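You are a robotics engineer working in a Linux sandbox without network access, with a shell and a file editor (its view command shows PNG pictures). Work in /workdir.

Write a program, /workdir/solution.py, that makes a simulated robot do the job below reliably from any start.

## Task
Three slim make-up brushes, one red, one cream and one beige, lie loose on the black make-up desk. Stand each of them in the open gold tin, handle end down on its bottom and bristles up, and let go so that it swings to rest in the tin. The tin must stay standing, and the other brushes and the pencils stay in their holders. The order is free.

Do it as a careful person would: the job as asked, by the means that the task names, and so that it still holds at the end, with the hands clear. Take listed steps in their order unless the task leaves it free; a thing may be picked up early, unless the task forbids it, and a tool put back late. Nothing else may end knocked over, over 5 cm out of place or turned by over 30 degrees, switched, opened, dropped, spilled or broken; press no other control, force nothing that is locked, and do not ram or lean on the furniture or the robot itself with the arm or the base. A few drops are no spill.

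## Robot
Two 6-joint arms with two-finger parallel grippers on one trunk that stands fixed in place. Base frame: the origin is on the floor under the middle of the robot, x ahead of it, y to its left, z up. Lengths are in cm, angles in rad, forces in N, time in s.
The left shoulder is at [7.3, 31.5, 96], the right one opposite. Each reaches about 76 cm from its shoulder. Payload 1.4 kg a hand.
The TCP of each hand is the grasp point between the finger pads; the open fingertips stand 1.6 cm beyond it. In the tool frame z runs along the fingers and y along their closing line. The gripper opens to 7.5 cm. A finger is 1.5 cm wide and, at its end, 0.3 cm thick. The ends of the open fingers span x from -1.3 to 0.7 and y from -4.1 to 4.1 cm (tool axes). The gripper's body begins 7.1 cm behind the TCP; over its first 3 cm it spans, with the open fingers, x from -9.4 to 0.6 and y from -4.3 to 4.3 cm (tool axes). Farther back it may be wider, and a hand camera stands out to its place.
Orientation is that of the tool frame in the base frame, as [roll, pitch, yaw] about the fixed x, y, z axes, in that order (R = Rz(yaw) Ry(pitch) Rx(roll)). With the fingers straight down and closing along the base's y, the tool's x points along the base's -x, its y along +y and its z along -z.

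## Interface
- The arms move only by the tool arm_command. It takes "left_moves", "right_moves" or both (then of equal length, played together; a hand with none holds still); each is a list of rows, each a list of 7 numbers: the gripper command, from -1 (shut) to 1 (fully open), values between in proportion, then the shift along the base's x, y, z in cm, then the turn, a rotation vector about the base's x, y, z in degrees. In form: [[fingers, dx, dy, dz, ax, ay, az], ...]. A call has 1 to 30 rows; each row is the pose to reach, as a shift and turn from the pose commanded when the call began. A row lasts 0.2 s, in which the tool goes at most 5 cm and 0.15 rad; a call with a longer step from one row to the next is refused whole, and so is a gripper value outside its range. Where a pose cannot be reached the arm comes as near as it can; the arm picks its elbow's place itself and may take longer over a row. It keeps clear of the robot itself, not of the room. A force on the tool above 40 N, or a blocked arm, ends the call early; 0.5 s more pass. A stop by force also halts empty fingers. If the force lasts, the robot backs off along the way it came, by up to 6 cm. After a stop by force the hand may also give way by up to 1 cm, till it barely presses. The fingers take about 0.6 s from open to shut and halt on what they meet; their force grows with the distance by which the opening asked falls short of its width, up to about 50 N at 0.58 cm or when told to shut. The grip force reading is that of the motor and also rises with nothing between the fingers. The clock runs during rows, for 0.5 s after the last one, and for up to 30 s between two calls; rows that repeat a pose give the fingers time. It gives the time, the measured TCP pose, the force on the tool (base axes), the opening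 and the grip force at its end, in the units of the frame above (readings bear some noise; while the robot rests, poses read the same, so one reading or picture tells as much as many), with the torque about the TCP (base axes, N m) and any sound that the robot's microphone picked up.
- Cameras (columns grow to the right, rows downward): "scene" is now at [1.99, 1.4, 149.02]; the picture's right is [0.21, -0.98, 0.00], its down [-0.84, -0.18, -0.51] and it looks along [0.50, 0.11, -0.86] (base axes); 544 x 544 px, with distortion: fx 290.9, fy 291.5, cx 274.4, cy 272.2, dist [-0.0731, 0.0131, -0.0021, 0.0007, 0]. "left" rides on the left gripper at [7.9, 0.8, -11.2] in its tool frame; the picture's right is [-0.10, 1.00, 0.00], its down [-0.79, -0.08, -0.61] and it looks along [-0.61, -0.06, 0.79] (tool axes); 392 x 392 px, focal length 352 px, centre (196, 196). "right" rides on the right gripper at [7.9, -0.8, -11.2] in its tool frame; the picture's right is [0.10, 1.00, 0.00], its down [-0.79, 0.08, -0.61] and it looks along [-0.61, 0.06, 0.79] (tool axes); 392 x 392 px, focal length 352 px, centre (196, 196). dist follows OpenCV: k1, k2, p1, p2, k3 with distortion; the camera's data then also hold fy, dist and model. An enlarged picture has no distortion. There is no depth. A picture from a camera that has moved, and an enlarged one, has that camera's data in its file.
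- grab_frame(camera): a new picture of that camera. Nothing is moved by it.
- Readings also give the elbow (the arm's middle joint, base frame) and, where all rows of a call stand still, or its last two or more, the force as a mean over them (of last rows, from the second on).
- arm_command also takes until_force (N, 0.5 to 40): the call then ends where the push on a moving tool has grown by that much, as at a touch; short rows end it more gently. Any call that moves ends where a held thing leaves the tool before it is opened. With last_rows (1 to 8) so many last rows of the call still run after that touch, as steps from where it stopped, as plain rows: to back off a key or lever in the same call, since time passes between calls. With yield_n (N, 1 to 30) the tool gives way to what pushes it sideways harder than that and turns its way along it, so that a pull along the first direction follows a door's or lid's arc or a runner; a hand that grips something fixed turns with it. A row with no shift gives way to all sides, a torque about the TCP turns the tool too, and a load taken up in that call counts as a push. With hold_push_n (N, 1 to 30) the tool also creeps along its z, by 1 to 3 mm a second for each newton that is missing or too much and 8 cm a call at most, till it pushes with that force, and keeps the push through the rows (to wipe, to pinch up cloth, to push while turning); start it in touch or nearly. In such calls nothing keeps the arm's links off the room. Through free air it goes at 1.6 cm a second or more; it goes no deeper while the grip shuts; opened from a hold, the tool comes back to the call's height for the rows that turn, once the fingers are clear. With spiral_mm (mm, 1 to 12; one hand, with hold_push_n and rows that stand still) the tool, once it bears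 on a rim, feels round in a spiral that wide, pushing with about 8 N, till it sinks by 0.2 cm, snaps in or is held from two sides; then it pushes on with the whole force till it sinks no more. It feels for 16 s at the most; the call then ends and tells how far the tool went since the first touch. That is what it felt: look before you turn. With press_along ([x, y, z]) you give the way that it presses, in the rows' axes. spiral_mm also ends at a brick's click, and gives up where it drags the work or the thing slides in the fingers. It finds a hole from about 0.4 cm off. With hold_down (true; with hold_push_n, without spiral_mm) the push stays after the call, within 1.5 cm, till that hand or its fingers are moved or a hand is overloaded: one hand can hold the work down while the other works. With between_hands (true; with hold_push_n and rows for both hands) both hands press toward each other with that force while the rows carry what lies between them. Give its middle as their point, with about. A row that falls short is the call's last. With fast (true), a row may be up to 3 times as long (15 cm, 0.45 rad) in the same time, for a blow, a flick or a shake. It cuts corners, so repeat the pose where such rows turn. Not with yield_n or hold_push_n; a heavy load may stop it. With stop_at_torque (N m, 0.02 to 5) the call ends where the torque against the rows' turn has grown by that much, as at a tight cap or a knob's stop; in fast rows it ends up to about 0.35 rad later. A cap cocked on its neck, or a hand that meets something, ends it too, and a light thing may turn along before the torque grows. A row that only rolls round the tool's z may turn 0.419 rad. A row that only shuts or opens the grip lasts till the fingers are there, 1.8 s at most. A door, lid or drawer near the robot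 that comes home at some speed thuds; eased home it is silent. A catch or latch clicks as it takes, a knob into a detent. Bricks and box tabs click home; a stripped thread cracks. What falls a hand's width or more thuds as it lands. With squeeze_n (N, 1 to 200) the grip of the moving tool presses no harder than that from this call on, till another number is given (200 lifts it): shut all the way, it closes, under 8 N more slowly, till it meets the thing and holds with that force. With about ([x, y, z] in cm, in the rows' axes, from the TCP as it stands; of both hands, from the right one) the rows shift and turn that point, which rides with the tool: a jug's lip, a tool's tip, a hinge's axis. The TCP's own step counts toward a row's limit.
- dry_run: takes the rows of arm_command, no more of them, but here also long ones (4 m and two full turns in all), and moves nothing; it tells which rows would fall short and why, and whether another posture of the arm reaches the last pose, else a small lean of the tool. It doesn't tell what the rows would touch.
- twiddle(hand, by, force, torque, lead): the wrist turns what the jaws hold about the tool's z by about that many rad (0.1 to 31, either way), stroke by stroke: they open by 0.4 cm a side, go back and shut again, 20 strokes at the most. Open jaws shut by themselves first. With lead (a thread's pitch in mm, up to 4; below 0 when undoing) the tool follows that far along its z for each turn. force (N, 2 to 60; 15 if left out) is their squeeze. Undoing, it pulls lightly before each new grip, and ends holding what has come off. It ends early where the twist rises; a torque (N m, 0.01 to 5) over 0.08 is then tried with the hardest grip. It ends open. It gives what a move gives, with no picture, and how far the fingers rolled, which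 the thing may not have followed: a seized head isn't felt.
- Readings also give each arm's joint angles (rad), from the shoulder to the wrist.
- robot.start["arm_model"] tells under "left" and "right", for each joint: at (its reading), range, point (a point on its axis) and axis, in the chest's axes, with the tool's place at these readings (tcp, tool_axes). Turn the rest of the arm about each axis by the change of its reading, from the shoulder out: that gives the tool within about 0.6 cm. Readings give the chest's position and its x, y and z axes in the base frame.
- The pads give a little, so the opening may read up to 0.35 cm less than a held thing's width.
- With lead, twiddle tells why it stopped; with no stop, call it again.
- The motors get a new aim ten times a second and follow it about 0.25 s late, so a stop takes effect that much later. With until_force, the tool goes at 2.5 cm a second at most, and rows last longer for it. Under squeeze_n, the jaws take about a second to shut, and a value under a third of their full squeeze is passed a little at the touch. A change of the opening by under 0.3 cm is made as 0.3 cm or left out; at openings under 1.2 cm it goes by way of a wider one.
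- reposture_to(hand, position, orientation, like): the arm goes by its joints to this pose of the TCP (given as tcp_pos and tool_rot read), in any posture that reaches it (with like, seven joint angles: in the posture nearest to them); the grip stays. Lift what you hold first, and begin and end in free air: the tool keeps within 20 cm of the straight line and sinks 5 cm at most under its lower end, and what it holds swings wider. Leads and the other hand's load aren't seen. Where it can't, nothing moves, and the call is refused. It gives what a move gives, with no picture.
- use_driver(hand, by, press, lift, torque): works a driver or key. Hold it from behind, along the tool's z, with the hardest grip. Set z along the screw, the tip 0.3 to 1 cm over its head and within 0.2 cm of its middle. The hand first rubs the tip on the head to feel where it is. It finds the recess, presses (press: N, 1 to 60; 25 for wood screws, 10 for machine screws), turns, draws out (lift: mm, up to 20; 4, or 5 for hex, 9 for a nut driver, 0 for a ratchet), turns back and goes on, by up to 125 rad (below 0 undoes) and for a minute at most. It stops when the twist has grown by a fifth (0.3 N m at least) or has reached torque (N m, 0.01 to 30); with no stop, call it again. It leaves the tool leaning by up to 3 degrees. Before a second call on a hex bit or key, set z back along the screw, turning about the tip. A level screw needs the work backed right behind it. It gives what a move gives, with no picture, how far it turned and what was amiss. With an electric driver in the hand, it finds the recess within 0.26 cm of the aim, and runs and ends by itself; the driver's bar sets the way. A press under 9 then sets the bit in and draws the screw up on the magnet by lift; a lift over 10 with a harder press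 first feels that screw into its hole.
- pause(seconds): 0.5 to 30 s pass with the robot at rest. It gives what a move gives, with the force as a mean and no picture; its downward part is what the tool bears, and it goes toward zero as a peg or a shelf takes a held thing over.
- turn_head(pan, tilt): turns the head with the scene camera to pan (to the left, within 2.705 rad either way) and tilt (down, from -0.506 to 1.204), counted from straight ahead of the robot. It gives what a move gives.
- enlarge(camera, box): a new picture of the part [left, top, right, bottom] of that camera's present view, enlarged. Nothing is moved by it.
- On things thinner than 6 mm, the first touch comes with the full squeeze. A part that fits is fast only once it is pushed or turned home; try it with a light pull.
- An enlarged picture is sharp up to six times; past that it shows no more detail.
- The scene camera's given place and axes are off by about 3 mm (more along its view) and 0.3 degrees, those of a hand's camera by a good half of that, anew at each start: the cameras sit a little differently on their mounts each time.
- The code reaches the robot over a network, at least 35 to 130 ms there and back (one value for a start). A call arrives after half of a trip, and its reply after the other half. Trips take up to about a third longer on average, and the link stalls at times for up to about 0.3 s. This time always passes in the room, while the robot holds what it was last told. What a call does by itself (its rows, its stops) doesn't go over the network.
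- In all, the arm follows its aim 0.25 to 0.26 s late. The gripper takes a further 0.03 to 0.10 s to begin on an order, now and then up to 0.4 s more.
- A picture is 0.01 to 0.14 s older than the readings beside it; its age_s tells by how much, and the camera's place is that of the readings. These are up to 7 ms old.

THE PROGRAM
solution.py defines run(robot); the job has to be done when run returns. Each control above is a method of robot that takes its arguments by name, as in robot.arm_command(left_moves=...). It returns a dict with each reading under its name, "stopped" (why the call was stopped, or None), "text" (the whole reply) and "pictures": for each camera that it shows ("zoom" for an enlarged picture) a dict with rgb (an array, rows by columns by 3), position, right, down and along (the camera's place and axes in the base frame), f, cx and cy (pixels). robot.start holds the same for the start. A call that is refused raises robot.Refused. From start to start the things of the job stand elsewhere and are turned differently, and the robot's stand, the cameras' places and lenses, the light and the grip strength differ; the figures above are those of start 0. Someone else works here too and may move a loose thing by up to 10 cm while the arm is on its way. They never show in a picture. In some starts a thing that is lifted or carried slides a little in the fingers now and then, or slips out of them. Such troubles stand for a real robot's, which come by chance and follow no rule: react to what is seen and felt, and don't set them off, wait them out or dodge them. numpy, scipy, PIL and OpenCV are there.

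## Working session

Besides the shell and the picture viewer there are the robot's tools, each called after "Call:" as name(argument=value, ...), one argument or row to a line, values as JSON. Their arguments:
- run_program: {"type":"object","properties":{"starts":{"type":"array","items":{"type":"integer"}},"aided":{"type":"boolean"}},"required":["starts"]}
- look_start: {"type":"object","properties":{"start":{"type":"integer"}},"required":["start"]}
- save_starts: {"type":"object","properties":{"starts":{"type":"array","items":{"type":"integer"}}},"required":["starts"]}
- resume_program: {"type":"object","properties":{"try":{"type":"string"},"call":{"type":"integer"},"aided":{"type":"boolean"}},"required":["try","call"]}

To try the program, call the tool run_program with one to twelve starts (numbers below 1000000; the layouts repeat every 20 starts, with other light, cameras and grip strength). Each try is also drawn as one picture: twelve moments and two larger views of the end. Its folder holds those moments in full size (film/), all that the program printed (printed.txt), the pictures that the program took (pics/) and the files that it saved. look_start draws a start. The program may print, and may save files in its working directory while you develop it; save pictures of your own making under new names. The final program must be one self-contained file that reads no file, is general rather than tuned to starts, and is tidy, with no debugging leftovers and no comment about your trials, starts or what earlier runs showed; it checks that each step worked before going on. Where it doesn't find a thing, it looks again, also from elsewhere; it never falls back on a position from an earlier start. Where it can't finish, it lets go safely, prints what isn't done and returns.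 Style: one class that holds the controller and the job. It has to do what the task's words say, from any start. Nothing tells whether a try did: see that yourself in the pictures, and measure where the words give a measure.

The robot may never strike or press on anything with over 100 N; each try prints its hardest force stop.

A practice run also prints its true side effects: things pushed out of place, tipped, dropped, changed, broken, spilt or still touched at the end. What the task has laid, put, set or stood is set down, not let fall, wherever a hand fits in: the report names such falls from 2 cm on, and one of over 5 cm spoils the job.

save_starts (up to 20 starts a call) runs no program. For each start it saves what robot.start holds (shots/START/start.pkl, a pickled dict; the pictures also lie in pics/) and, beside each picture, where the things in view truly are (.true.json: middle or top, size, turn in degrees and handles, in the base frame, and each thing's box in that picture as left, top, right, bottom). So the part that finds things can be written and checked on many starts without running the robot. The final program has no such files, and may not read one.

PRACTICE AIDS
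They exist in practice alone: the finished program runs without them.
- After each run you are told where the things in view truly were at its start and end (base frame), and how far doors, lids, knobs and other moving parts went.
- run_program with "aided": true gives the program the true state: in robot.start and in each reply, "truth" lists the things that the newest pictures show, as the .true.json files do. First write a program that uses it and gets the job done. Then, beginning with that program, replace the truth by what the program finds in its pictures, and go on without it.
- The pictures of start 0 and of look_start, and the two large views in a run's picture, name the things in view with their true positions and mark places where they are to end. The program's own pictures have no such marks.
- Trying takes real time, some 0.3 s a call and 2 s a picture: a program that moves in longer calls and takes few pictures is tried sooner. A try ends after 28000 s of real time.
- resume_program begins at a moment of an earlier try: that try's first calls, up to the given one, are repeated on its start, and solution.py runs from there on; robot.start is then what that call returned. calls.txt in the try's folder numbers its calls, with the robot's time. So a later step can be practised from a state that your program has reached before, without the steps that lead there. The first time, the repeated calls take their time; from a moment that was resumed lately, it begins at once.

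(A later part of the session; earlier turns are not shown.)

View /workdir/my/m.png

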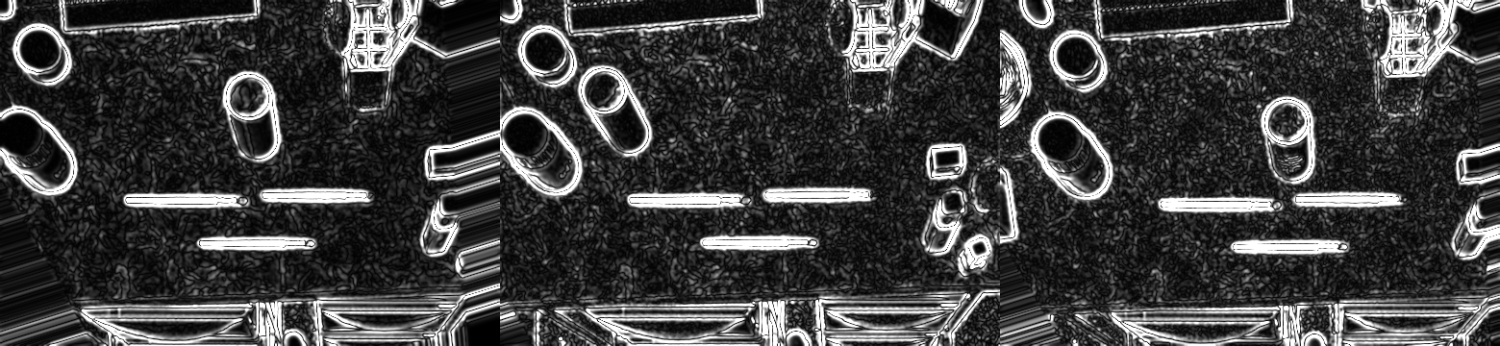

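```bash
cd /workdir && ls && cat kin.py base.py aided.py quiet.py
```

```text
aided.py
base.py
kin.py
logs.py
mont.py
my
pics
quiet.py
runs
shots
solution.py
src
start0
vis.py
import numpy as np
from scipy.spatial.transform import Rotation as Rot
UP=np.array([0.,0.,1.])
def unit(v):
    v=np.asarray(v,float); return v/np.linalg.norm(v)
def spin(axis,angle):
    x,y,z=axis; K=np.array([[0,-z,y],[z,0,-x],[-y,x,0.]])
    return np.eye(3)+np.sin(angle)*K+(1-np.cos(angle))*K@K
def cross(a,b):
    return np.array([a[1]*b[2]-a[2]*b[1],a[2]*b[0]-a[0]*b[2],a[0]*b[1]-a[1]*b[0]])
def angle_about(axis,a,b):
    return np.arctan2(axis@cross(a,b),a@b-(a@axis)*(b@axis))
def wrap(a): return (a+np.pi)%(2*np.pi)-np.pi
class Arm:
    def __init__(s,start,hand):
        m=start['arm_model'][hand]; k=[0,1,3,4,5,6]
        c=np.array(start['chest position'])
        s.at=np.array(m['at'])[k]; s.rng=np.array(m['range'])[k]
        s.pt=np.array(m['point'])[k]+c; s.ax=np.array([unit(m['axis'][i]) for i in k])
        s.tcp=np.array(m['tcp'])+c; s.R=Rot.from_matrix(np.array(m['tool_axes']).T).as_matrix()
        s.wrist=s.pt[5]+s.ax[5]*((s.pt[4]-s.pt[5])@s.ax[5])
        s.wt=s.R.T@(s.wrist-s.tcp)
    def fk(s,q):
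        p,R=s.tcp,s.R
        for i in range(5,-1,-1):
            T=spin(s.ax[i],q[i]-s.at[i]); p=s.pt[i]+T@(p-s.pt[i]); R=T@R
        return p,R
    def ik(s,p,R):
        ax,pt=s.ax,s.pt
        w=p+R@s.wt
        d0=angle_about(ax[0],s.wrist-pt[0],w-pt[0])
        B=spin(ax[0],-d0); w=pt[0]+B@(w-pt[0]); D=B@R@s.R.T
        n=ax[1]; roll=D@ax[5]
        pitch=angle_about(n,ax[5],roll)
        P=spin(n,pitch)
        d4=angle_about(ax[4],ax[5],P.T@roll)
        rest=spin(ax[4],-d4)@P.T@D
        d5=angle_about(ax[5],ax[4],rest@ax[4])
        flat=lambda v:v-n*(v@n)
        goal=flat(w-P@(s.wrist-pt[3])-pt[1]); up=flat(pt[2]-pt[1]); fore=flat(pt[3]-pt[2])
        a,b,c=map(np.linalg.norm,(up,fore,goal))
        cs=(c*c-a*a-b*b)/(2*a*b)
        if abs(cs)>1: return None
        d2=np.arccos(cs)-angle_about(n,up,fore)
        d1=angle_about(n,up+spin(n,d2)@fore,goal)
        return wrap(s.at+[d0,d1,d2,pitch-d1-d2,d4,d5])
    def margin(s,p,R):
        q=s.ik(p,R)
        if q is None: return -9,None
        return min((q-s.rng[:,0]).min(),(s.rng[:,1]-q).min()),q
def frame(x,z):
    return np.column_stack([x,cross(z,x),z])
import pickle
np.set_printoptions(precision=2,suppress=True,linewidth=200)
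class Dev:
    def __init__(s,robot):
        s.robot=robot; s.now=robot.start; s.grip={'left':1,'right':1}; s.log=[]
        if 'arm_model' in robot.start: s.arm={h:Arm(robot.start,h) for h in('left','right')}
        s.scene=None
    def pose(s,h):
        return np.array(s.now[h+'_tcp_pos']),Rot.from_euler('xyz',s.now[h+'_tool_rot']).as_matrix()
    def send(s,h,rows,**k):
        s.now=s.robot.arm_command(**{h+'_moves':[[float(v) for v in r] for r in rows]},**k)
        r=s.now
        extra=[l for l in r['text'].split('\n') if not l.startswith(('left_','right_','chest','head','clock','left joints','right joints'))]
        print(r['clock'],h,r[h+'_tcp_pos'],r[h+'_contact_force'],r[h+'_width'],r[h+'_gripper_force'],r['stopped'],extra)
        return r
    def go(s,h,p,R=None,grip=None,step=3.5,**k):
        if grip is not None: s.grip[h]=grip
        p0,R0=s.pose(h); d=np.array(p)-p0
        w=np.zeros(3) if R is None else Rot.from_matrix(R@R0.T).as_rotvec()
        n=int(min(30,max(1,np.ceil(np.linalg.norm(d)/step),np.ceil(np.linalg.norm(w)/0.12))))
        return s.send(h,[[s.grip[h],*(d*(i+1)/n),*np.degrees(w*(i+1)/n)] for i in range(n)],**k)
    def shift(s,h,d,n=1,grip=None,**k):
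        if grip is not None: s.grip[h]=grip
        return s.send(h,[[s.grip[h],*(np.array(d)*(i+1)/n),0,0,0] for i in range(n)],**k)
    def snap(s,c):
        r=s.robot.grab_frame(camera=c); s.log.append((c,r['pictures'][c],s.now,r.get('truth')))
        if c=='scene': s.scene=r['pictures'][c]
        s.truth={t['name']:t for t in r.get('truth',[])}
        return r['pictures'][c]
    def zoom(s,p,k=6):
        c=s.scene; d=np.array(p)-c['position']; z=d@c['along']
        u=c['cx']+c['f']*(d@c['right'])/z; v=c['cy']+c['f']*(d@c['down'])/z; a=272/k
        r=s.robot.enlarge(camera='scene',box=[u-a,v-a,u+a,v+a]); s.log.append(('zoom',r['pictures']['zoom'],s.now,r.get('truth')))
        s.truth={t['name']:t for t in r.get('truth',[])}
        return r['pictures']['zoom']
    def tell(s):
        for n in('gold tin','powder tin','blending brush','eyeshadow brush','brow brush'):
            if n in s.truth: print('     ',n,{k:v for k,v in s.truth[n].items() if k not in('name','size','box')})
    def save(s): pickle.dump(s.log,open('log.pkl','wb'))
def graspR(h_,th,side=1):
    t=np.radians(th); return frame(side*(h_*np.cos(t)+UP*np.sin(t)),h_*np.sin(t)-UP*np.cos(t))
def standR(az,th):
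    f=np.array([np.cos(np.radians(az)),np.sin(np.radians(az)),0]);t=np.radians(th)
    return frame(-UP*np.cos(t)-f*np.sin(t),f*np.cos(t)-UP*np.sin(t))
DESK=74.
def hand_spheres(w):
    S=[(-4.4,0,-11.5,3.2),(-4.4,0,-16.6,3.4),(-8.3,0,-10,1.6),(8.5,0,-12,2.2),(3,0,-12,1)]
    for sg in(-1,1):
        S+=[(-.4,sg*(w/2+.1),.6,.5),(.2,sg*(w/2+.6),-3,.7),(-4.2,sg*(w/2+.6),-3,.7)]
        for x in(-8.7,-5.7,-2.7,.3): S+=[(x,sg*(w/2+2),-6,.5),(x,sg*3.9,-8.2,.5)]
    return np.array(S)
class Aid(Dev):
    def clear(s,p,R,w=4,tip=None):
        S=hand_spheres(w)
        if tip is not None: S=np.vstack([S]+[[*(tip*k),.6] for k in(-.55,-.3,.33,.66,1)])
        P=p+S[:,:3]@R.T; r=np.hypot(*(P[:,:2]-s.tin[:2]).T); z=P[:,2]-DESK
        d=np.hypot(np.maximum(r-3.1,0),np.maximum(z-8.2,0))
        if s.count: d=np.minimum(d,np.hypot(np.maximum(np.hypot(*(P[:,:2]-s.tin[:2]-[2.5,0]).T)-5,0),np.maximum(z-18,0)))
        return (d-S[:,3]).min(), (z-S[:,3]).min()
    def travel(s,h,p,R,grip=None,tip=None):
        if grip is not None: s.grip[h]=grip
        A=s.arm[h]; p0,R0=s.aim[h]; q0=A.ik(p0,R0); q1=A.ik(np.array(p,float),R)
        w=(s.grip[h]+1)*3.75
        best=None
        for b in(0,.1,.2,.35,.5):
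            T=np.linspace(0,1,41); path=[A.fk(q0+(q1-q0)*t+np.array([0,-b,0,0,0,0])*np.sin(np.pi*t)) for t in T]
            c=np.array([min(s.clear(*x,w,tip)) for x in path]); need=np.minimum(4,np.minimum(c[0]+8*T,c[-1]+8*(1-T)))-.3
            sc=(c-need).min()
            if best is None or sc>best[0]: best=(sc,b,path)
            if sc>0: break
        if best[1]: print('bump',best[:2])
        s.follow(h,best[2][:-1]+[(np.array(p,float),R)])
    def follow(s,h,path,step=3.5):
        gap=lambda a,b:max(np.linalg.norm(a[0]-b[0])/step,Rot.from_matrix(a[1]@b[1].T).magnitude()/.13)
        keep=[s.aim[h]]
        for i,x in enumerate(path):
            if i==len(path)-1 or gap(keep[-1],path[i+1])>1: keep.append(x)
        for k in range(0,len(keep)-1,30):
            p0,R0=keep[k]
            r=s.send(h,[[s.grip[h],*(p-p0),*Rot.from_matrix(R@R0.T).as_rotvec(degrees=True)] for p,R in keep[k+1:k+31]])
            s.aim[h]=s.pose(h) if r['stopped'] or 'out of reach' in r['text'] else keep[k+1:k+31][-1]
            print('        lag',s.pose(h)[0]-s.aim[h][0],Rot.from_matrix(s.pose(h)[1]@s.aim[h][1].T).as_rotvec(degrees=True))
            if r['stopped']: raise Lost()
    def go(s,h,p,R=None,grip=None,step=3.5):
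        if grip is not None: s.grip[h]=grip
        p0,R0=s.aim[h]; w=Rot.from_matrix((R0 if R is None else R)@R0.T).as_rotvec()
        s.follow(h,[(p0+(np.array(p)-p0)*t,Rot.from_rotvec(w*t).as_matrix()@R0) for t in np.linspace(0,1,41)[1:]],step)
    def shift(s,h,d,grip=None,step=3.5): s.go(h,s.aim[h][0]+d,grip=grip,step=step)
    def touch(s,h):
        Z=[s.pose(h)[0][2]]
        for i in range(10):
            s.shift(h,[0,0,-.6],step=.35); Z.append(s.pose(h)[0][2])
            if i and Z[-3]-Z[-1]<.4 and Z[-2]-Z[-1]<.2: break
    def brush(s,n):
        t=s.T[n]; a=np.radians(t['yaw']); hd=np.array([-np.sin(a),np.cos(a),0]); hd*=np.sign(hd[1])
        return np.array(t['centre'])+hd*t['size'][2]/2,hd
    def upd(s,*tag):
        s.T.update(s.truth); s.log[-1]+=tag
        if 'gold tin' in s.truth: s.tin=np.array(s.truth['gold tin']['top'])
        elif 'powder tin' in s.truth: s.tin=np.array(s.truth['powder tin']['centre'])-UP*3.7
    def grasps(s,end,hd,alongs,ths):
        out=[]
        for al in alongs:
            for th in ths:
                for roll in(-5,0,5):
                    R=spin(hd,np.radians(roll))@graspR(hd,th); p=end-hd*al-R@PINCH; hov=p+UP*7+hd*3
                    m=min(s.arm['left'].margin(x,R)[0] for x in(p,hov)); c=min(s.clear(x,R)[0] for x in (p,hov,(p+hov)/2))
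                    out.append((min(m,.3)*10+min(c,2.5)*2-abs(roll)*.1,m,c,al,th,roll,p,R,hov))
        return max(out,key=lambda x:x[0])
    def pick(s,n,g):
        sc,m,c,al,th,roll,p,R,hov=g; print('PICK',n,np.array(g[:6])); e0=s.brush(n)[0]
        s.travel('left',hov,R,grip=.07); s.snap('left'); s.upd('hover',n)
        s.go('left',p+UP*2.5,R); s.snap('left'); s.upd('low',n)
        if np.linalg.norm(s.brush(n)[0]-e0)>1: print('MOVED',e0,s.brush(n)); raise Lost()
        s.go('left',p+UP*.6,R,step=1); s.touch('left')
        s.shift('left',[0,0,0],grip=-1); s.snap('left'); s.upd('grasp',n)
        if s.now['left_width']<.3: print('EMPTY'); raise Lost()
        p1,R1=s.pose('left'); end,hd=s.brush(n)
        s.go('left',hov,R)
        return R1.T@(end-p1),R1.T@hd
    def one(s,n):
        end,hd=s.brush(n); g=s.grasps(end,hd,[12.5,11.5],[22,17])
        if g[1]<.1 or g[2]<1.5:
            print('relocate',g[:6])
            g=s.grasps(end,hd,[8,6,10,4],[0,-10,10,-20]); tip,ax=s.pick(n,g)
            R=graspR(np.array([0,1.,0]),g[4]); p=np.array([s.x0,33,74.5])-R@tip
            s.travel('left',p+UP*5,R,tip=tip); s.go('left',p+UP*.6,R); s.touch('left'); s.shift('left',[0,0,0],grip=0); s.shift('left',[0,0,8])
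            return
        tip,ax=s.pick(n,g); th=np.degrees(np.arctan2(ax[2],ax[0]))
        d=s.tin-s.arm['left'].pt[0]; az=np.degrees(np.arctan2(d[1],d[0]))-10
        f=np.array([np.cos(np.radians(az)),np.sin(np.radians(az)),0]); side=cross(UP,f)
        R=standR(az,th+8); dn=R@ax
        s.travel('left',s.tin+UP*12-R@tip,R,tip=tip); s.zoom(s.tin+UP*9,5); s.upd('over',n,tip,ax)
        s.go('left',s.tin+UP*9.5-R@tip,R); s.snap('left'); s.upd('held',n,tip,ax); s.zoom(s.tin+UP*9,5); s.tell(); s.upd('over',n,tip,ax)
        foot=s.tin+side*[0,1.5,-1.5][s.count]-f*.5
        p1,R1=s.pose('left'); t=s.T[n]; print('ERR',np.array(t['centre'])-(p1+R1@(tip-ax*t['size'][2]/2)))
        p1,R1=s.aim['left']; err=np.array(t['centre'])-(p1+R1@(tip-ax*t['size'][2]/2))
        s.go('left',s.tin+UP*6.5-R@tip-err,R); s.zoom(s.tin+UP*9,5); s.upd('in',n,tip,ax)
        s.go('left',foot-dn*5-R@tip-err,R,step=1)
        s.go('left',foot-dn*1-R@tip-err,R,step=.7); s.touch('left'); s.snap('left'); s.upd('down',n,tip,ax); s.zoom(s.tin+UP*9,5); s.upd('downz',n,tip,ax); print('DOWN'); s.tell()
        s.shift('left',[0,0,0],grip=-.3); s.shift('left',-f*7+UP*5,step=2); s.snap('left'); s.upd('back',n); s.count+=1
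class Lost(Exception): pass
PINCH=np.array([-.4,0,1.05])
PARK=frame(np.array([-1.,0,0]),-UP)
def run(robot):
    s=Aid(robot); s.count=0; s.T={}; s.aim={h:s.pose(h) for h in s.arm}
    s.go('right',[24,-28,100]); s.go('left',[25,50,101])
    s.now=robot.turn_head(pan=0.3,tilt=0.95); s.snap('scene'); s.upd()
    s.x0=s.T['eyeshadow brush']['centre'][0]
    try:
      for k in range(9):
        s.zoom([50,16,74],2.4); s.upd('survey'); print('SURVEY'); s.tell(); s.zoom(s.tin+UP*9,5); s.upd('tin')
        left=[n for n in ['eyeshadow brush','blending brush','brow brush'] if s.T[n]['tilt']>70]; s.count=3-len(left)
        if not left: break
        s.zoom(s.T[left[0]]['centre']); s.upd('close',left[0])
        try: s.one(left[0])
        except Lost: print('LOST'); s.shift('left',[-1,1,5],grip=0)
        s.travel('left',[25,50,101],PARK)
    finally: s.save()
import builtins
_out=open('out.txt','w')
def print(*a): builtins.print(*a,file=_out,flush=True)
```

```bash
cd /workdir && cat src/*.py && cat /tmp/h.py logs.py mont.py; ls runs
```

```text
"""Stand the three loose make-up brushes in the open gold tin, bristles up.

Lengths are in cm and, unless said otherwise, in the robot's base frame. A brush's "shaft" is
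its handle with the metal ferrule; the dark bristles hardly show against the desk.
"""
from itertools import product
from types import SimpleNamespace

import cv2
import numpy as np
from numpy.linalg import norm
from scipy import ndimage
from scipy.spatial.transform import Rotation

UP = np.array([0.0, 0.0, 1.0])

DESK_Z = 74.0
BRUSHES = 3
BRUSH_RADIUS = 0.5
SHAFT = 16.1
FERRULE = 3.0
BRISTLES = 1.6
TIN_RADIUS = 3.1
TIN_HEIGHT = 8.2
TIN_FLOOR = 0.4
TALLEST = 21.0

# The part of the desk's plane that the arms can work in.
AREA_LOW = np.array([24.0, -24.0])
AREA_HIGH = np.array([78.0, 54.0])
MAP_STEP = 0.15


# ---------------------------------------------------------------- geometry

def unit(vector):
    return np.asarray(vector, float) / norm(vector)


def cross(a, b):
    return np.array([a[1] * b[2] - a[2] * b[1], a[2] * b[0] - a[0] * b[2],
                     a[0] * b[1] - a[1] * b[0]])


def level(vector):
    """The horizontal unit vector that points the same way."""
    return unit([vector[0], vector[1], 0.0])


def bearing(degrees):
    """Horizontal unit vectors at these angles from the x axis."""
    angle = np.radians(degrees)
    return np.stack([np.cos(angle), np.sin(angle), np.zeros_like(angle)], -1)


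def spin(axis, angle):
    x, y, z = axis
    skew = np.array([[0, -z, y], [z, 0, -x], [-y, x, 0]])
    return np.eye(3) + np.sin(angle) * skew + (1 - np.cos(angle)) * skew @ skew


def angle_about(axis, a, b):
    return np.arctan2(axis @ cross(a, b), a @ b - (a @ axis) * (b @ axis))


def turn_between(axes, new_axes):
    return Rotation.from_matrix(new_axes @ axes.T).as_rotvec()


def segment_distance(points, a, b):
    share = np.clip((points - a) @ (b - a) / ((b - a) @ (b - a)), 0, 1)
    return norm(points - a - share[..., None] * (b - a), axis=-1)


def grid(low, high, step, z):
    """Points of a horizontal rectangle, x by rows and y by columns."""
    x, y = np.meshgrid(np.arange(low[0], high[0], step), np.arange(low[1], high[1], step),
                       indexing="ij")
    return np.stack([x, y, np.full_like(x, z)], -1)


def disc(diameter):
    size = int(diameter / MAP_STEP) | 1
    return cv2.getStructuringElement(cv2.MORPH_ELLIPSE, (size, size))


def read_map(desk_map, points):
    """Values of a map of the work area under these points."""
    cells = np.round((points[..., :2] - AREA_LOW) / MAP_STEP).astype(int)
    cells = np.clip(cells, 0, np.array(desk_map.shape) - 1)
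    return desk_map[cells[..., 0], cells[..., 1]]


# ---------------------------------------------------------------- pictures

def make_view(picture):
    return SimpleNamespace(
        rgb=np.asarray(picture["rgb"], np.float32), eye=np.array(picture["position"], float),
        axes=np.array([picture["right"], picture["down"], picture["along"]], float),
        f=picture["f"], centre=np.array([picture["cx"], picture["cy"]]) - 0.5)


def project(view, points):
    local = (np.asarray(points) - view.eye) @ view.axes.T
    return view.centre + view.f * local[..., :2] / np.maximum(local[..., 2:], 0.1)


def sample(view, points, image=None):
    """What the picture, or an image made from it, shows at a 2-D array of points."""
    pixels = project(view, points).astype(np.float32)
    return cv2.remap(view.rgb if image is None else image, pixels, None, cv2.INTER_LINEAR,
                     borderMode=cv2.BORDER_REPLICATE)


def in_picture(view, points):
    pixels = project(view, points)
    return ((pixels > 0) & (pixels < np.array(view.rgb.shape[1::-1]) - 1)).all(-1)


def along_sight(eye, points, z):
    """Where the lines of sight through these points are at height z."""
    return eye + (points - eye) * (z - eye[2]) / (points[..., 2:] - eye[2])


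def behind_tin(eye, points, tin, margin=0.4):
    """Whether these points fall within the tin's outline as seen from the eye."""
    hidden = np.zeros(points.shape[:-1], bool)
    for height in np.linspace(0, TIN_HEIGHT, 7):
        offset = along_sight(eye, points, DESK_Z + height) - tin
        hidden |= np.hypot(offset[..., 0], offset[..., 1]) < TIN_RADIUS + margin
    return hidden


def lightness(rgb):
    """Log brightness in red, where all three shafts stand out from the desk."""
    return np.log(rgb[..., 0] + 12)


def goldness(rgb):
    red, green, blue = np.moveaxis(cv2.GaussianBlur(rgb, (0, 0), 1.0), -1, 0)
    yellow = (np.minimum(red, green) - blue) / (red + 25)
    return np.clip(yellow / 0.36, 0, 1)


def tin_outline(eye, tin, margin):
    """Offsets from the tin's foot to points that far outside its outline."""
    away = level(tin - eye)
    side = cross(UP, away)
    arc = np.linspace(0.25, np.pi - 0.25, 9)[:, None]
    heights = np.linspace(0.5, TIN_HEIGHT - 0.5, 9)[:, None] * UP
    wide, deep = TIN_RADIUS + margin, TIN_RADIUS + 1.3 * margin
    return np.vstack([wide * np.cos(arc) * side - deep * np.sin(arc) * away,
                      wide * np.cos(arc) * side + deep * np.sin(arc) * away + TIN_HEIGHT * UP,
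                      heights + wide * side, heights - wide * side])


def find_tin(view, low=AREA_LOW, high=AREA_HIGH):
    """The foot of the upright tin within these bounds, or None, by its gold outline."""
    gold = goldness(view.rgb)
    feature = gold + 0.4 * lightness(view.rgb)
    tin = np.append((low + high) / 2, DESK_Z)
    for step, margin in ((0.6, 1.0), (0.2, 0.5), (0.06, 0.25)):
        places = grid(low, high, step, DESK_Z).reshape(-1, 1, 3)
        inner = places + tin_outline(view.eye, tin, -margin)
        outer = places + tin_outline(view.eye, tin, margin)
        edge = np.tanh(np.maximum(sample(view, inner, feature) - sample(view, outer, feature), 0)
                       / 0.6)
        body = sample(view, places + tin_outline(view.eye, tin, -1.0), gold)
        score = edge.mean(1) * np.minimum(np.percentile(body, 35, axis=1) / 0.7, 1)
        tin = places[score.argmax(), 0]
        low, high = tin[:2] - 3 * step, tin[:2] + 3 * step
    find_tin.score = score.max()  # DEV
    return tin if score.max() > 0.5 else None


def strip(view, origin, way, side, stations, offsets):
    """Points and colours of a band along a line: offsets by rows, stations by columns."""
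    points = origin + stations[None, :, None] * way + offsets[:, None, None] * side
    return points, sample(view, points)


def ridge(light, step):
    """How far each point of a strip outshines the ground on both sides, and that ground."""
    smooth = ndimage.uniform_filter1d(light, round(0.4 / step) | 1, axis=0, mode="nearest")
    rows = np.arange(len(light))
    ground = np.max([np.median([smooth[np.clip(rows + sign * round(gap / step), 0, rows[-1])]
                                for gap in (0.85, 1.1, 1.35)], 0) for sign in (-1, 1)], 0)
    return smooth - ground, ground


def trace_shaft(view, a, b, normal=UP, slack=1.0, tin=None):
    """Follow the slim bright bar near the segment a-b, in the plane with this normal.

    Gives its two ends in the same order, whether each was seen to end there, and its colour
    and width from one to the other; or None.
    """
    step = 0.05
    middle, way, half = (a + b) / 2, unit(b - a), norm(b - a) / 2
    side = unit(cross(normal, way))
    stations = np.arange(-half, half, 0.2)
    offsets = np.arange(-slack - 1.5, slack + 1.5, step)
    points, colours = strip(view, middle, way, side, stations, offsets)
    response = np.clip(ridge(lightness(colours), step)[0], 0, 1.5) * in_picture(view, points)
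    rows = np.flatnonzero(abs(offsets) <= slack)
    lines = np.array(list(product(rows, rows)))
    crossed = np.round(np.linspace(lines[:, 0], lines[:, 1], len(stations), axis=1)).astype(int)
    first, last = offsets[lines[response[crossed, np.arange(len(stations))].sum(1).argmax()]]
    a, b = a + first * side, b + last * side

    stations, offsets = np.arange(-20, 20, step), np.arange(-32, 33) * step
    core, near = abs(offsets) < 0.22, abs(offsets) < 0.8
    for _ in range(3):
        middle, way, half = (a + b) / 2, unit(b - a), norm(b - a) / 2
        side = unit(cross(normal, way))
        points, colours = strip(view, middle, way, side, stations, offsets)
        contrast, ground = (x[len(offsets) // 2] for x in ridge(lightness(colours), step))
        line = points[len(offsets) // 2]
        hidden = ~in_picture(view, line)
        if tin is not None:
            hidden |= behind_tin(view.eye, line, tin)
        seed = (abs(stations) < half) & ~hidden & (contrast > 0.3)
        if seed.sum() * step < 3:
            return None
        lit = (ndimage.uniform_filter1d(contrast, 3)
               > np.clip(0.45 * np.median(contrast[seed]), 0.3, 0.6)) & ~hidden
        runs = ndimage.label(ndimage.binary_closing(lit | hidden, np.ones(9)))[0]
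        if not (seed & lit).any():
            return None
        lit &= runs == np.bincount(runs[seed & lit]).argmax()
        if lit.sum() * step < 3:
            return None
        red = colours[near][:, lit, 0]
        halfway = (np.percentile(red, 80, axis=0) + np.exp(ground[lit]) - 12) / 2
        cover = np.clip((red - halfway) / (0.4 * halfway + 1) + 0.5, 1e-3, 1)
        fit = np.polyfit(stations[lit], offsets[near] @ cover / cover.sum(0), 1)
        a, b = (middle + s * way + np.polyval(fit, s) * side for s in stations[lit][[0, -1]])
    cut = ndimage.binary_dilation(hidden, np.ones(11))[lit][[0, -1]]
    return SimpleNamespace(
        ends=[a, b], seen=~cut, length=norm(b - a), contrast=np.median(contrast[lit]),
        stations=stations[lit] - stations[lit][0], widths=cover.sum(0) * step,
        colours=colours[core][:, lit].mean(0))


def ferrule_evidence(shaft, from_end):
    """How much an end looks like the ferrule: a change of colour, and no taper."""
    end = (from_end > 0.4) & (from_end < FERRULE - 0.5)
    next_to_it = (from_end > FERRULE + 0.5) & (from_end < FERRULE + 2)
    if not (end.any() and next_to_it.any()):
        return 0.0
    tone = np.log(shaft.colours + 12)
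    change = np.median(tone[end], 0) - np.median(tone[next_to_it], 0)
    girth = np.median(shaft.widths[next_to_it]) / np.percentile(shaft.widths, 85)
    return min(norm(change - change.mean()), 0.3) + 2 * girth


def as_brush(shaft):
    """The lying brush that a traced bar is, or None if it has another size or colour."""
    if shaft is None or not shaft.seen.any():
        return None
    red, green, blue = np.median(shaft.colours, 0)
    if not (0.55 < np.median(shaft.widths) < 1.35 and shaft.contrast > 0.5
            and red > 0.93 * max(green, blue)
            and (11.5 if shaft.seen.all() else 5) < shaft.length < SHAFT + BRISTLES + 1):
        return None
    a, b = shaft.ends
    if not shaft.seen.all():
        a, b = (a, a + SHAFT * unit(b - a)) if shaft.seen[0] else (b + SHAFT * unit(a - b), b)
    evidence = (ferrule_evidence(shaft, shaft.stations[-1] - shaft.stations)
                - ferrule_evidence(shaft, shaft.stations))
    butt, neck = (a, b) if evidence > 0 else (b, a)
    return SimpleNamespace(butt=butt, neck=neck, way=unit(butt - neck), red=green < 0.62 * red,
                           evidence=evidence, shaft=shaft,  # DEV
                           sure=bool(shaft.seen.all() and abs(evidence) > 0.1))


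def find_brushes(view, tin):
    """The brushes that lie on the desk in this picture."""
    points = grid(AREA_LOW, AREA_HIGH, MAP_STEP, DESK_Z + BRUSH_RADIUS)
    light = cv2.GaussianBlur(lightness(sample(view, points)), (0, 0), 1.0)
    slim = cv2.morphologyEx(light, cv2.MORPH_TOPHAT, disc(1.8)) > 0.45
    slim &= in_picture(view, points) & ~behind_tin(view.eye, points, tin)
    lines = cv2.HoughLinesP(slim.astype(np.uint8), 1, np.pi / 180, 25,
                            minLineLength=4.5 / MAP_STEP, maxLineGap=2)
    seeds = [] if lines is None else [(points[r0, c0], points[r1, c1])
                                      for c0, r0, c1, r1 in lines[:, 0]]
    traced, brushes = [], []
    for a, b in sorted(seeds, key=lambda seed: -norm(seed[0] - seed[1])):
        if any(segment_distance(np.array([a, b]), *ends).max() < 1.0 for ends in traced):
            continue
        shaft = trace_shaft(view, a, b, slack=0.6, tin=tin)
        if shaft is None or any(segment_distance(np.array(shaft.ends), *ends).max() < 1.0
                                for ends in traced):
            continue
        traced.append(shaft.ends)
        brush = as_brush(shaft)
        if brush and on_bare_desk(view, brush):
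            brushes.append(brush)
    return brushes


def edginess(colours):
    """Strength of sharp edges in a picture of the desk's plane at the scale of the maps."""
    tone = np.log(colours + 12)
    fine, coarse = (cv2.GaussianBlur(tone, (0, 0), sigma) for sigma in (1.0, 2.5))
    return abs(fine - coarse).max(-1)


def on_bare_desk(view, brush):
    """Whether the ground beside a bar is mostly the dark, plain desk top."""
    offsets = np.arange(-3.3, 3.31, MAP_STEP)
    _, colours = strip(view, brush.neck, brush.way, cross(UP, brush.way),
                       np.arange(0, SHAFT, MAP_STEP), offsets)
    light = lightness(colours)
    bare = (edginess(colours) < 0.06) & (light < np.median(light[abs(offsets) < 0.25]) - 0.4)
    sides = [bare[sign * offsets > 1.7].mean() for sign in (-1, 1)]
    brush.sides = sides  # DEV
    return max(sides) > 0.6 and min(sides) > 0.3


def map_clutter(view, tin, brushes):
    """Maps of where the picture shows other things, and of how tall they may be."""
    points = grid(AREA_LOW, AREA_HIGH, MAP_STEP, DESK_Z)
    colours = sample(view, points)
    known = behind_tin(view.eye, points, tin, 1.3)
    for brush in brushes:
        known |= segment_distance(points, brush.butt, brush.neck - BRISTLES * brush.way) < 2.2
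    light = np.log(colours.max(-1) + 12)
    busy = (edginess(colours) > 0.075) | (light > np.median(light) + 0.8)
    busy = cv2.morphologyEx((busy & ~known).astype(np.uint8), cv2.MORPH_CLOSE, disc(6.5))
    busy = cv2.morphologyEx(busy, cv2.MORPH_OPEN, disc(1.8))
    busy = (cv2.dilate(busy, disc(0.8)) > 0) & ~known
    heights, standing = np.zeros(busy.shape, np.float32), busy.copy()
    for height in np.arange(1.5, TALLEST + 0.1, 1.5):
        heights[standing] = height
        standing &= read_map(busy, along_sight(view.eye, points + height * UP, DESK_Z))
    return busy, heights

import sys,time; sys.path.insert(0,'.')
from logs import *
exec(''.join(open('src/'+f).read() for f in('a_head.py','b_geom.py','c_vision.py')))
N=['eyeshadow brush','blending brush','brow brush']; ims=[]; st={}
for e in entries():
    if e['cam']!='zoom': continue
    v=make_view(e['pic']); T=e['T']
    if e['tag']=='survey':
        t0=time.time(); tin=find_tin(v); t1=time.time(); B=find_brushes(v,tin); t2=time.time(); busy,H=map_clutter(v,tin,B)
        st.setdefault('survey',[]).append([find_tin.score,*(tin[:2]-T.get('tin',tin[:2])),t1-t0,t2-t1,time.time()-t2])
        ly=[n for n in N if T[n]['tilt']>70]
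        for b in B: st.setdefault('brush',[]).append([b.evidence*np.sign(b.evidence)*b.way[1],b.shaft.length,b.shaft.contrast,np.median(b.shaft.widths),*sorted(b.sides)])
        if len(B)!=len(ly): print(e['run'],len(ly),[(b.butt,b.neck,b.shaft.length,b.shaft.seen,np.array(b.sides)) for b in B])
        if len(ly)==3 and (not ims or e['run']!=lr):
            lr=e['run']; im=sample(v,grid(AREA_LOW,AREA_HIGH,MAP_STEP,74)); im[busy,2]+=70; im[...,1]+=H*8; ims.append(np.clip(im,0,255).astype(np.uint8)[::-1,::-1])
    elif e['tag']=='close':
        t=T[e['args'][0]]; c=np.array(t['centre']); b=as_brush(trace_shaft(v,c+[0,6,0],c-[0,6,0],slack=1.5))
        st.setdefault('close'+e['args'][0],[]).append([b.evidence,b.shaft.length,b.shaft.contrast,np.median(b.shaft.widths),b.red,*(b.butt-b.way*t['size'][2]/2-c)[:2]])
    else:
        tin=find_tin(v,T['tin']-12,T['tin']+12); st.setdefault(e['tag'],[]).append([find_tin.score,*((tin[:2] if tin is not None else 0)-T['tin'])])
for k,x in st.items(): x=np.array(x,float); print(k,len(x),x.min(0),np.median(x,0),x.max(0))
mont(ims[:8],4,400)
import pickle,glob,numpy as np,cv2
np.set_printoptions(precision=2,suppress=True,linewidth=200)
def entries(pat='runs/006*'):
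    for d in sorted(glob.glob(pat)):
        T={}
        for e in pickle.load(open(d+'/log.pkl','rb')):
            for t in e[3] or []:
                T[t['name']]=t
                if t['name']=='gold tin': T['tin']=np.array(t['top'][:2])
                if t['name']=='powder tin': T['tin']=np.array(t['centre'][:2])
            yield dict(run=d[-7:],cam=e[0],pic=e[1],now=e[2],T=dict(T),tag=e[4] if len(e)>4 else None,args=e[5:])
def mont(ims,cols,size,out='my/m.png'):
    ims=[cv2.resize(i,(size,int(size*i.shape[0]/i.shape[1])),interpolation=cv2.INTER_AREA) for i in ims]
    ims+=[ims[0]*0]*(-len(ims)%cols)
    cv2.imwrite(out,np.vstack([np.hstack(ims[i:i+cols]) for i in range(0,len(ims),cols)])[:,:,::-1])
import sys,numpy as np
from PIL import Image, ImageDraw
# mont.py out cols size files...
out,cols,size=sys.argv[1],int(sys.argv[2]),int(sys.argv[3]); fs=sys.argv[4:]
rows=(len(fs)+cols-1)//cols
M=Image.new('RGB',(cols*size,rows*size))
for i,f in enumerate(fs):
    im=Image.open(f).convert('RGB'); s=size/max(im.size); im=im.resize((int(im.size[0]*s),int(im.size[1]*s)),Image.LANCZOS)
    ImageDraw.Draw(im).text((2,2),f.replace('runs/','').replace('pics/','')[-34:],fill=(0,255,0))
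    M.paste(im,((i%cols)*size,(i//cols)*size))
M.save(out)
002_start0
003_start0
004_start1
005_start0
005_start5
006_start22
006_start25
006_start28
006_start31
006_start33
006_start34
006_start35
006_start37
```

```bash
cd /workdir && ls runs/006_start22 runs/006_start22/* | head -70; cat runs/006_start22/out.txt | cut -c1-220 | head -90; nproc; free -g; df -h . | tail -1
```

```text
runs/006_start22/calls.txt
runs/006_start22/film.png
runs/006_start22/log.pkl
runs/006_start22/out.txt
runs/006_start22/printed.txt
runs/006_start22/solution.py

runs/006_start22:
calls.txt
film
film.png
log.pkl
out.txt
pics
printed.txt
solution.py

runs/006_start22/film:
00_0s.png
01_6s.png
02_17s.png
03_28s.png
04_40s.png
05_53s.png
06_66s.png
07_79s.png
08_91s.png
09_102s.png
10_114s.png
11_122s.png

runs/006_start22/pics:
000_left.json
000_left.png
000_right.json
000_right.png
000_scene.json
000_scene.png
005_scene.json
005_scene.png
006_zoom.json
006_zoom.png
007_zoom.json
007_zoom.png
008_zoom.json
008_zoom.png
010_left.json
010_left.png
013_left.json
013_left.png
020_left.json
020_left.png
024_zoom.json
024_zoom.png
026_left.json
026_left.png
027_zoom.json
027_zoom.png
029_zoom.json
029_zoom.png
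036_left.json
036_left.png
037_zoom.json
037_zoom.png
040_left.json
040_left.png
043_zoom.json
043_zoom.png
044_zoom.json
044_zoom.png
2.6 right [24.09, -27.95, 99.74] [4.5, 1.6, 1.9] 7.49 0.0 None []
        lag [ 0.09  0.05 -0.26] [-0.52 -0.17  0.11]
4.7 left [24.7, 50.13, 101.0] [-3.6, -3.0, -3.2] 7.49 0.1 None []
        lag [-0.3   0.13  0.  ] [0.46 0.17 0.18]
SURVEY
      gold tin {'top': [55.9, 27.7, 74.4], 'yaw': 149.0}
      blending brush {'centre': [46.1, 19.2, 74.5], 'yaw': 0.0, 'tilt': 90, 'foot_top_z': [74.0, 75.0]}
      eyeshadow brush {'centre': [39.6, 8.4, 74.5], 'yaw': 0.0, 'tilt': 90, 'foot_top_z': [74.0, 75.0]}
      brow brush {'centre': [47.0, -1.0, 74.5], 'yaw': 0.0, 'tilt': 90, 'foot_top_z': [74.0, 75.0]}
PICK eyeshadow brush [ 8.    0.31 19.85 11.5  17.    0.  ]
10.5 left [39.49, 8.61, 82.99] [-6.4, 6.0, 0.7] 4.01 0.0 None []
        lag [-0.11 -0.02  0.37] [-0.33  0.02  0.71]
11.5 left [39.63, 5.76, 78.68] [-4.8, 5.2, 1.2] 4.01 0.0 None []
        lag [0.03 0.13 0.56] [ 0.19  0.09 -0.08]
12.6 left [39.9, 5.51, 77.0] [1.5, -0.4, 1.6] 4.01 0.0 None []
        lag [ 0.3  -0.12  0.78] [-0.33 -0.36  0.02]
13.6 left [39.77, 5.62, 76.15] [-2.0, 2.9, 0.8] 4.01 0.0 None []
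        lag [ 0.17 -0.01  0.53] [0.07 0.03 0.02]
14.5 left [39.91, 5.49, 75.82] [-0.3, 1.4, 2.1] 4.01 0.1 None []
        lag [ 0.31 -0.14  0.8 ] [-0.38 -0.47 -0.02]
15.5 left [39.91, 5.47, 75.78] [-0.6, 1.1, 4.4] 4.01 0.0 None []
        lag [ 0.31 -0.16  1.36] [-0.38 -0.58 -0.05]
16.6 left [39.68, 5.5, 75.78] [-1.1, 0.8, 4.9] 0.84 59.2 None []
        lag [ 0.08 -0.13  1.36] [-0.27 -0.09 -0.07]
17.9 left [39.5, 8.39, 82.09] [5.4, -5.0, -0.6] 0.84 58.7 None []
        lag [-0.1  -0.24 -0.53] [-0.38  0.2   0.07]
bump (np.float64(0.015872308532530965), 0.2)
21.8 left [56.25, 28.02, 97.45] [6.7, -0.2, 0.2] 0.84 59.1 None []
        lag [-0.07  0.01 -0.56] [0.66 0.74 0.28]
22.7 left [56.37, 28.0, 96.16] [1.2, -1.5, 3.1] 0.84 59.1 None []
        lag [ 0.05 -0.01  0.65] [ 0.69 -0.56  0.22]
      gold tin {'top': [55.9, 27.7, 74.4], 'yaw': 149.0}
      powder tin {'centre': [55.9, 27.7, 78.1], 'yaw': 149.0, 'tilt': 0, 'foot_top_z': [74.0, 82.2]}
      blending brush {'centre': [46.1, 19.2, 74.5], 'yaw': 0.0, 'tilt': 90, 'foot_top_z': [74.0, 75.0]}
      eyeshadow brush {'centre': [57.2, 27.7, 93.1], 'yaw': 80.0, 'tilt': 9, 'foot_top_z': [84.5, 101.7]}
      brow brush {'centre': [47.0, -1.0, 74.5], 'yaw': 0.0, 'tilt': 90, 'foot_top_z': [74.0, 75.0]}
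ERR [-0.03 -0.07 -0.02]
23.8 left [56.27, 28.09, 92.31] [-0.1, -1.6, 0.9] 0.82 58.5 None []
        lag [0.01 0.03 0.44] [ 0.6  -0.25  0.14]
24.8 left [56.55, 28.16, 90.81] [1.0, -0.4, 1.5] 0.82 58.9 None []
        lag [ 0.06 -0.03  0.49] [ 0.52 -0.34  0.15]
26.8 left [56.04, 28.16, 86.84] [-0.5, -1.3, 1.9] 0.82 59.3 None []
        lag [ 0.12 -0.01  0.48] [ 0.52 -0.34  0.15]
27.7 left [56.05, 28.15, 86.26] [0.1, 0.3, 0.6] 0.82 58.4 None []
        lag [ 0.13 -0.02  0.5 ] [ 0.54 -0.29  0.2 ]
28.7 left [56.29, 28.15, 86.05] [-0.4, -0.3, 2.0] 0.82 59.2 None []
        lag [ 0.37 -0.02  0.89] [ 0.51 -1.17  0.17]
29.7 left [56.57, 28.11, 85.97] [-0.9, 0.4, 4.8] 0.82 59.1 None []
        lag [ 0.65 -0.06  1.41] [ 0.46 -2.16  0.02]
DOWN
      gold tin {'top': [56.1, 27.7, 74.4], 'yaw': 149.0}
      powder tin {'centre': [56.1, 27.7, 78.1], 'yaw': 149.0, 'tilt': 0, 'foot_top_z': [74.0, 82.2]}
      blending brush {'centre': [46.1, 19.2, 74.5], 'yaw': 0.0, 'tilt': 90, 'foot_top_z': [74.0, 75.0]}
      eyeshadow brush {'centre': [57.5, 27.7, 83.0], 'yaw': 79.0, 'tilt': 9, 'foot_top_z': [74.3, 91.6]}
      brow brush {'centre': [47.0, -1.0, 74.5], 'yaw': 0.0, 'tilt': 90, 'foot_top_z': [74.0, 75.0]}
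31.2 left [56.63, 28.09, 86.12] [0.9, 0.2, -0.4] 2.62 0.0 None []
        lag [ 0.71 -0.08  1.56] [ 0.48 -2.52 -0.  ]
32.7 left [49.48, 29.65, 89.55] [4.3, -0.3, -3.2] 2.62 0.0 None []
        lag [ 0.39 -0.05 -0.01] [-0.39 -0.26  0.22]
36.0 left [25.14, 49.71, 100.55] [-0.4, -0.7, -0.6] 2.62 0.0 None []
        lag [ 0.14 -0.29 -0.45] [-0.49  0.4   0.21]
SURVEY
      blending brush {'centre': [46.1, 19.2, 74.5], 'yaw': 0.0, 'tilt': 90, 'foot_top_z': [74.0, 75.0]}
      eyeshadow brush {'centre': [58.1, 27.9, 81.9], 'yaw': 72.0, 'tilt': 31, 'foot_top_z': [74.1, 89.6]}
      brow brush {'centre': [47.0, -1.0, 74.5], 'yaw': 0.0, 'tilt': 90, 'foot_top_z': [74.0, 75.0]}
PICK blending brush [ 8.    0.35  7.23 12.5  22.    0.  ]
bump (np.float64(0.07610200537171163), 0.2)
40.1 left [45.74, 18.97, 82.73] [-6.4, 4.6, 1.3] 4.03 0.0 None []
        lag [-0.36  0.14  0.11] [-0.4  0.3  0.7]
41.2 left [46.12, 16.03, 78.42] [-4.7, 4.4, 1.0] 4.03 0.1 None []
        lag [0.02 0.2  0.3 ] [-0.11  0.08  0.16]
42.2 left [46.28, 15.88, 76.69] [-4.7, 5.3, 2.3] 4.03 0.0 None []
        lag [0.18 0.05 0.47] [-0.17 -0.19  0.11]
43.1 left [46.24, 15.87, 76.09] [-3.8, 3.4, 2.5] 4.03 0.1 None []
        lag [0.14 0.04 0.47] [-0.17 -0.08  0.03]
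44.1 left [46.28, 15.83, 75.81] [-5.1, 2.5, 3.2] 4.03 0.1 None []
        lag [0.18 0.   0.79] [-0.17 -0.19 -0.01]
45.1 left [46.32, 15.88, 75.77] [-5.4, 3.1, 5.6] 4.03 0.2 None []
        lag [0.22 0.05 1.35] [-0.11 -0.19 -0.01]
46.2 left [46.17, 15.87, 75.77] [-0.9, 0.7, 4.8] 0.84 58.9 None []
        lag [0.07 0.04 1.35] [ 0.29 -0.19  0.05]
47.5 left [46.01, 18.51, 81.94] [6.7, -4.5, -1.5] 0.82 58.9 None []
        lag [-0.09 -0.32 -0.68] [-0.11  0.08  0.1 ]
bump (np.float64(-0.5237330451162989), 0.5)
52.7 left [56.55, 28.25, 99.47] [-1.4, -0.3, 1.5] 0.84 59.0 None []
        lag [-0.16  0.03  0.55] [ 0.43 -0.38 -0.22]
53.5 left [56.57, 28.28, 96.93] [-0.4, -0.3, 1.7] 0.82 59.1 None []
        lag [-0.14  0.06  0.51] [ 0.47 -0.21 -0.16]
      gold tin {'top': [56.1, 27.7, 74.4], 'yaw': 149.0}
      powder tin {'centre': [56.1, 27.7, 78.1], 'yaw': 149.0, 'tilt': 0, 'foot_top_z': [74.0, 82.2]}
2
               total        used        free      shared  buff/cache   available
Mem:               3           0           3           0           0           3
Swap:              0           0           0
/dev/vda        252G  1.8G   80G   3% /
```

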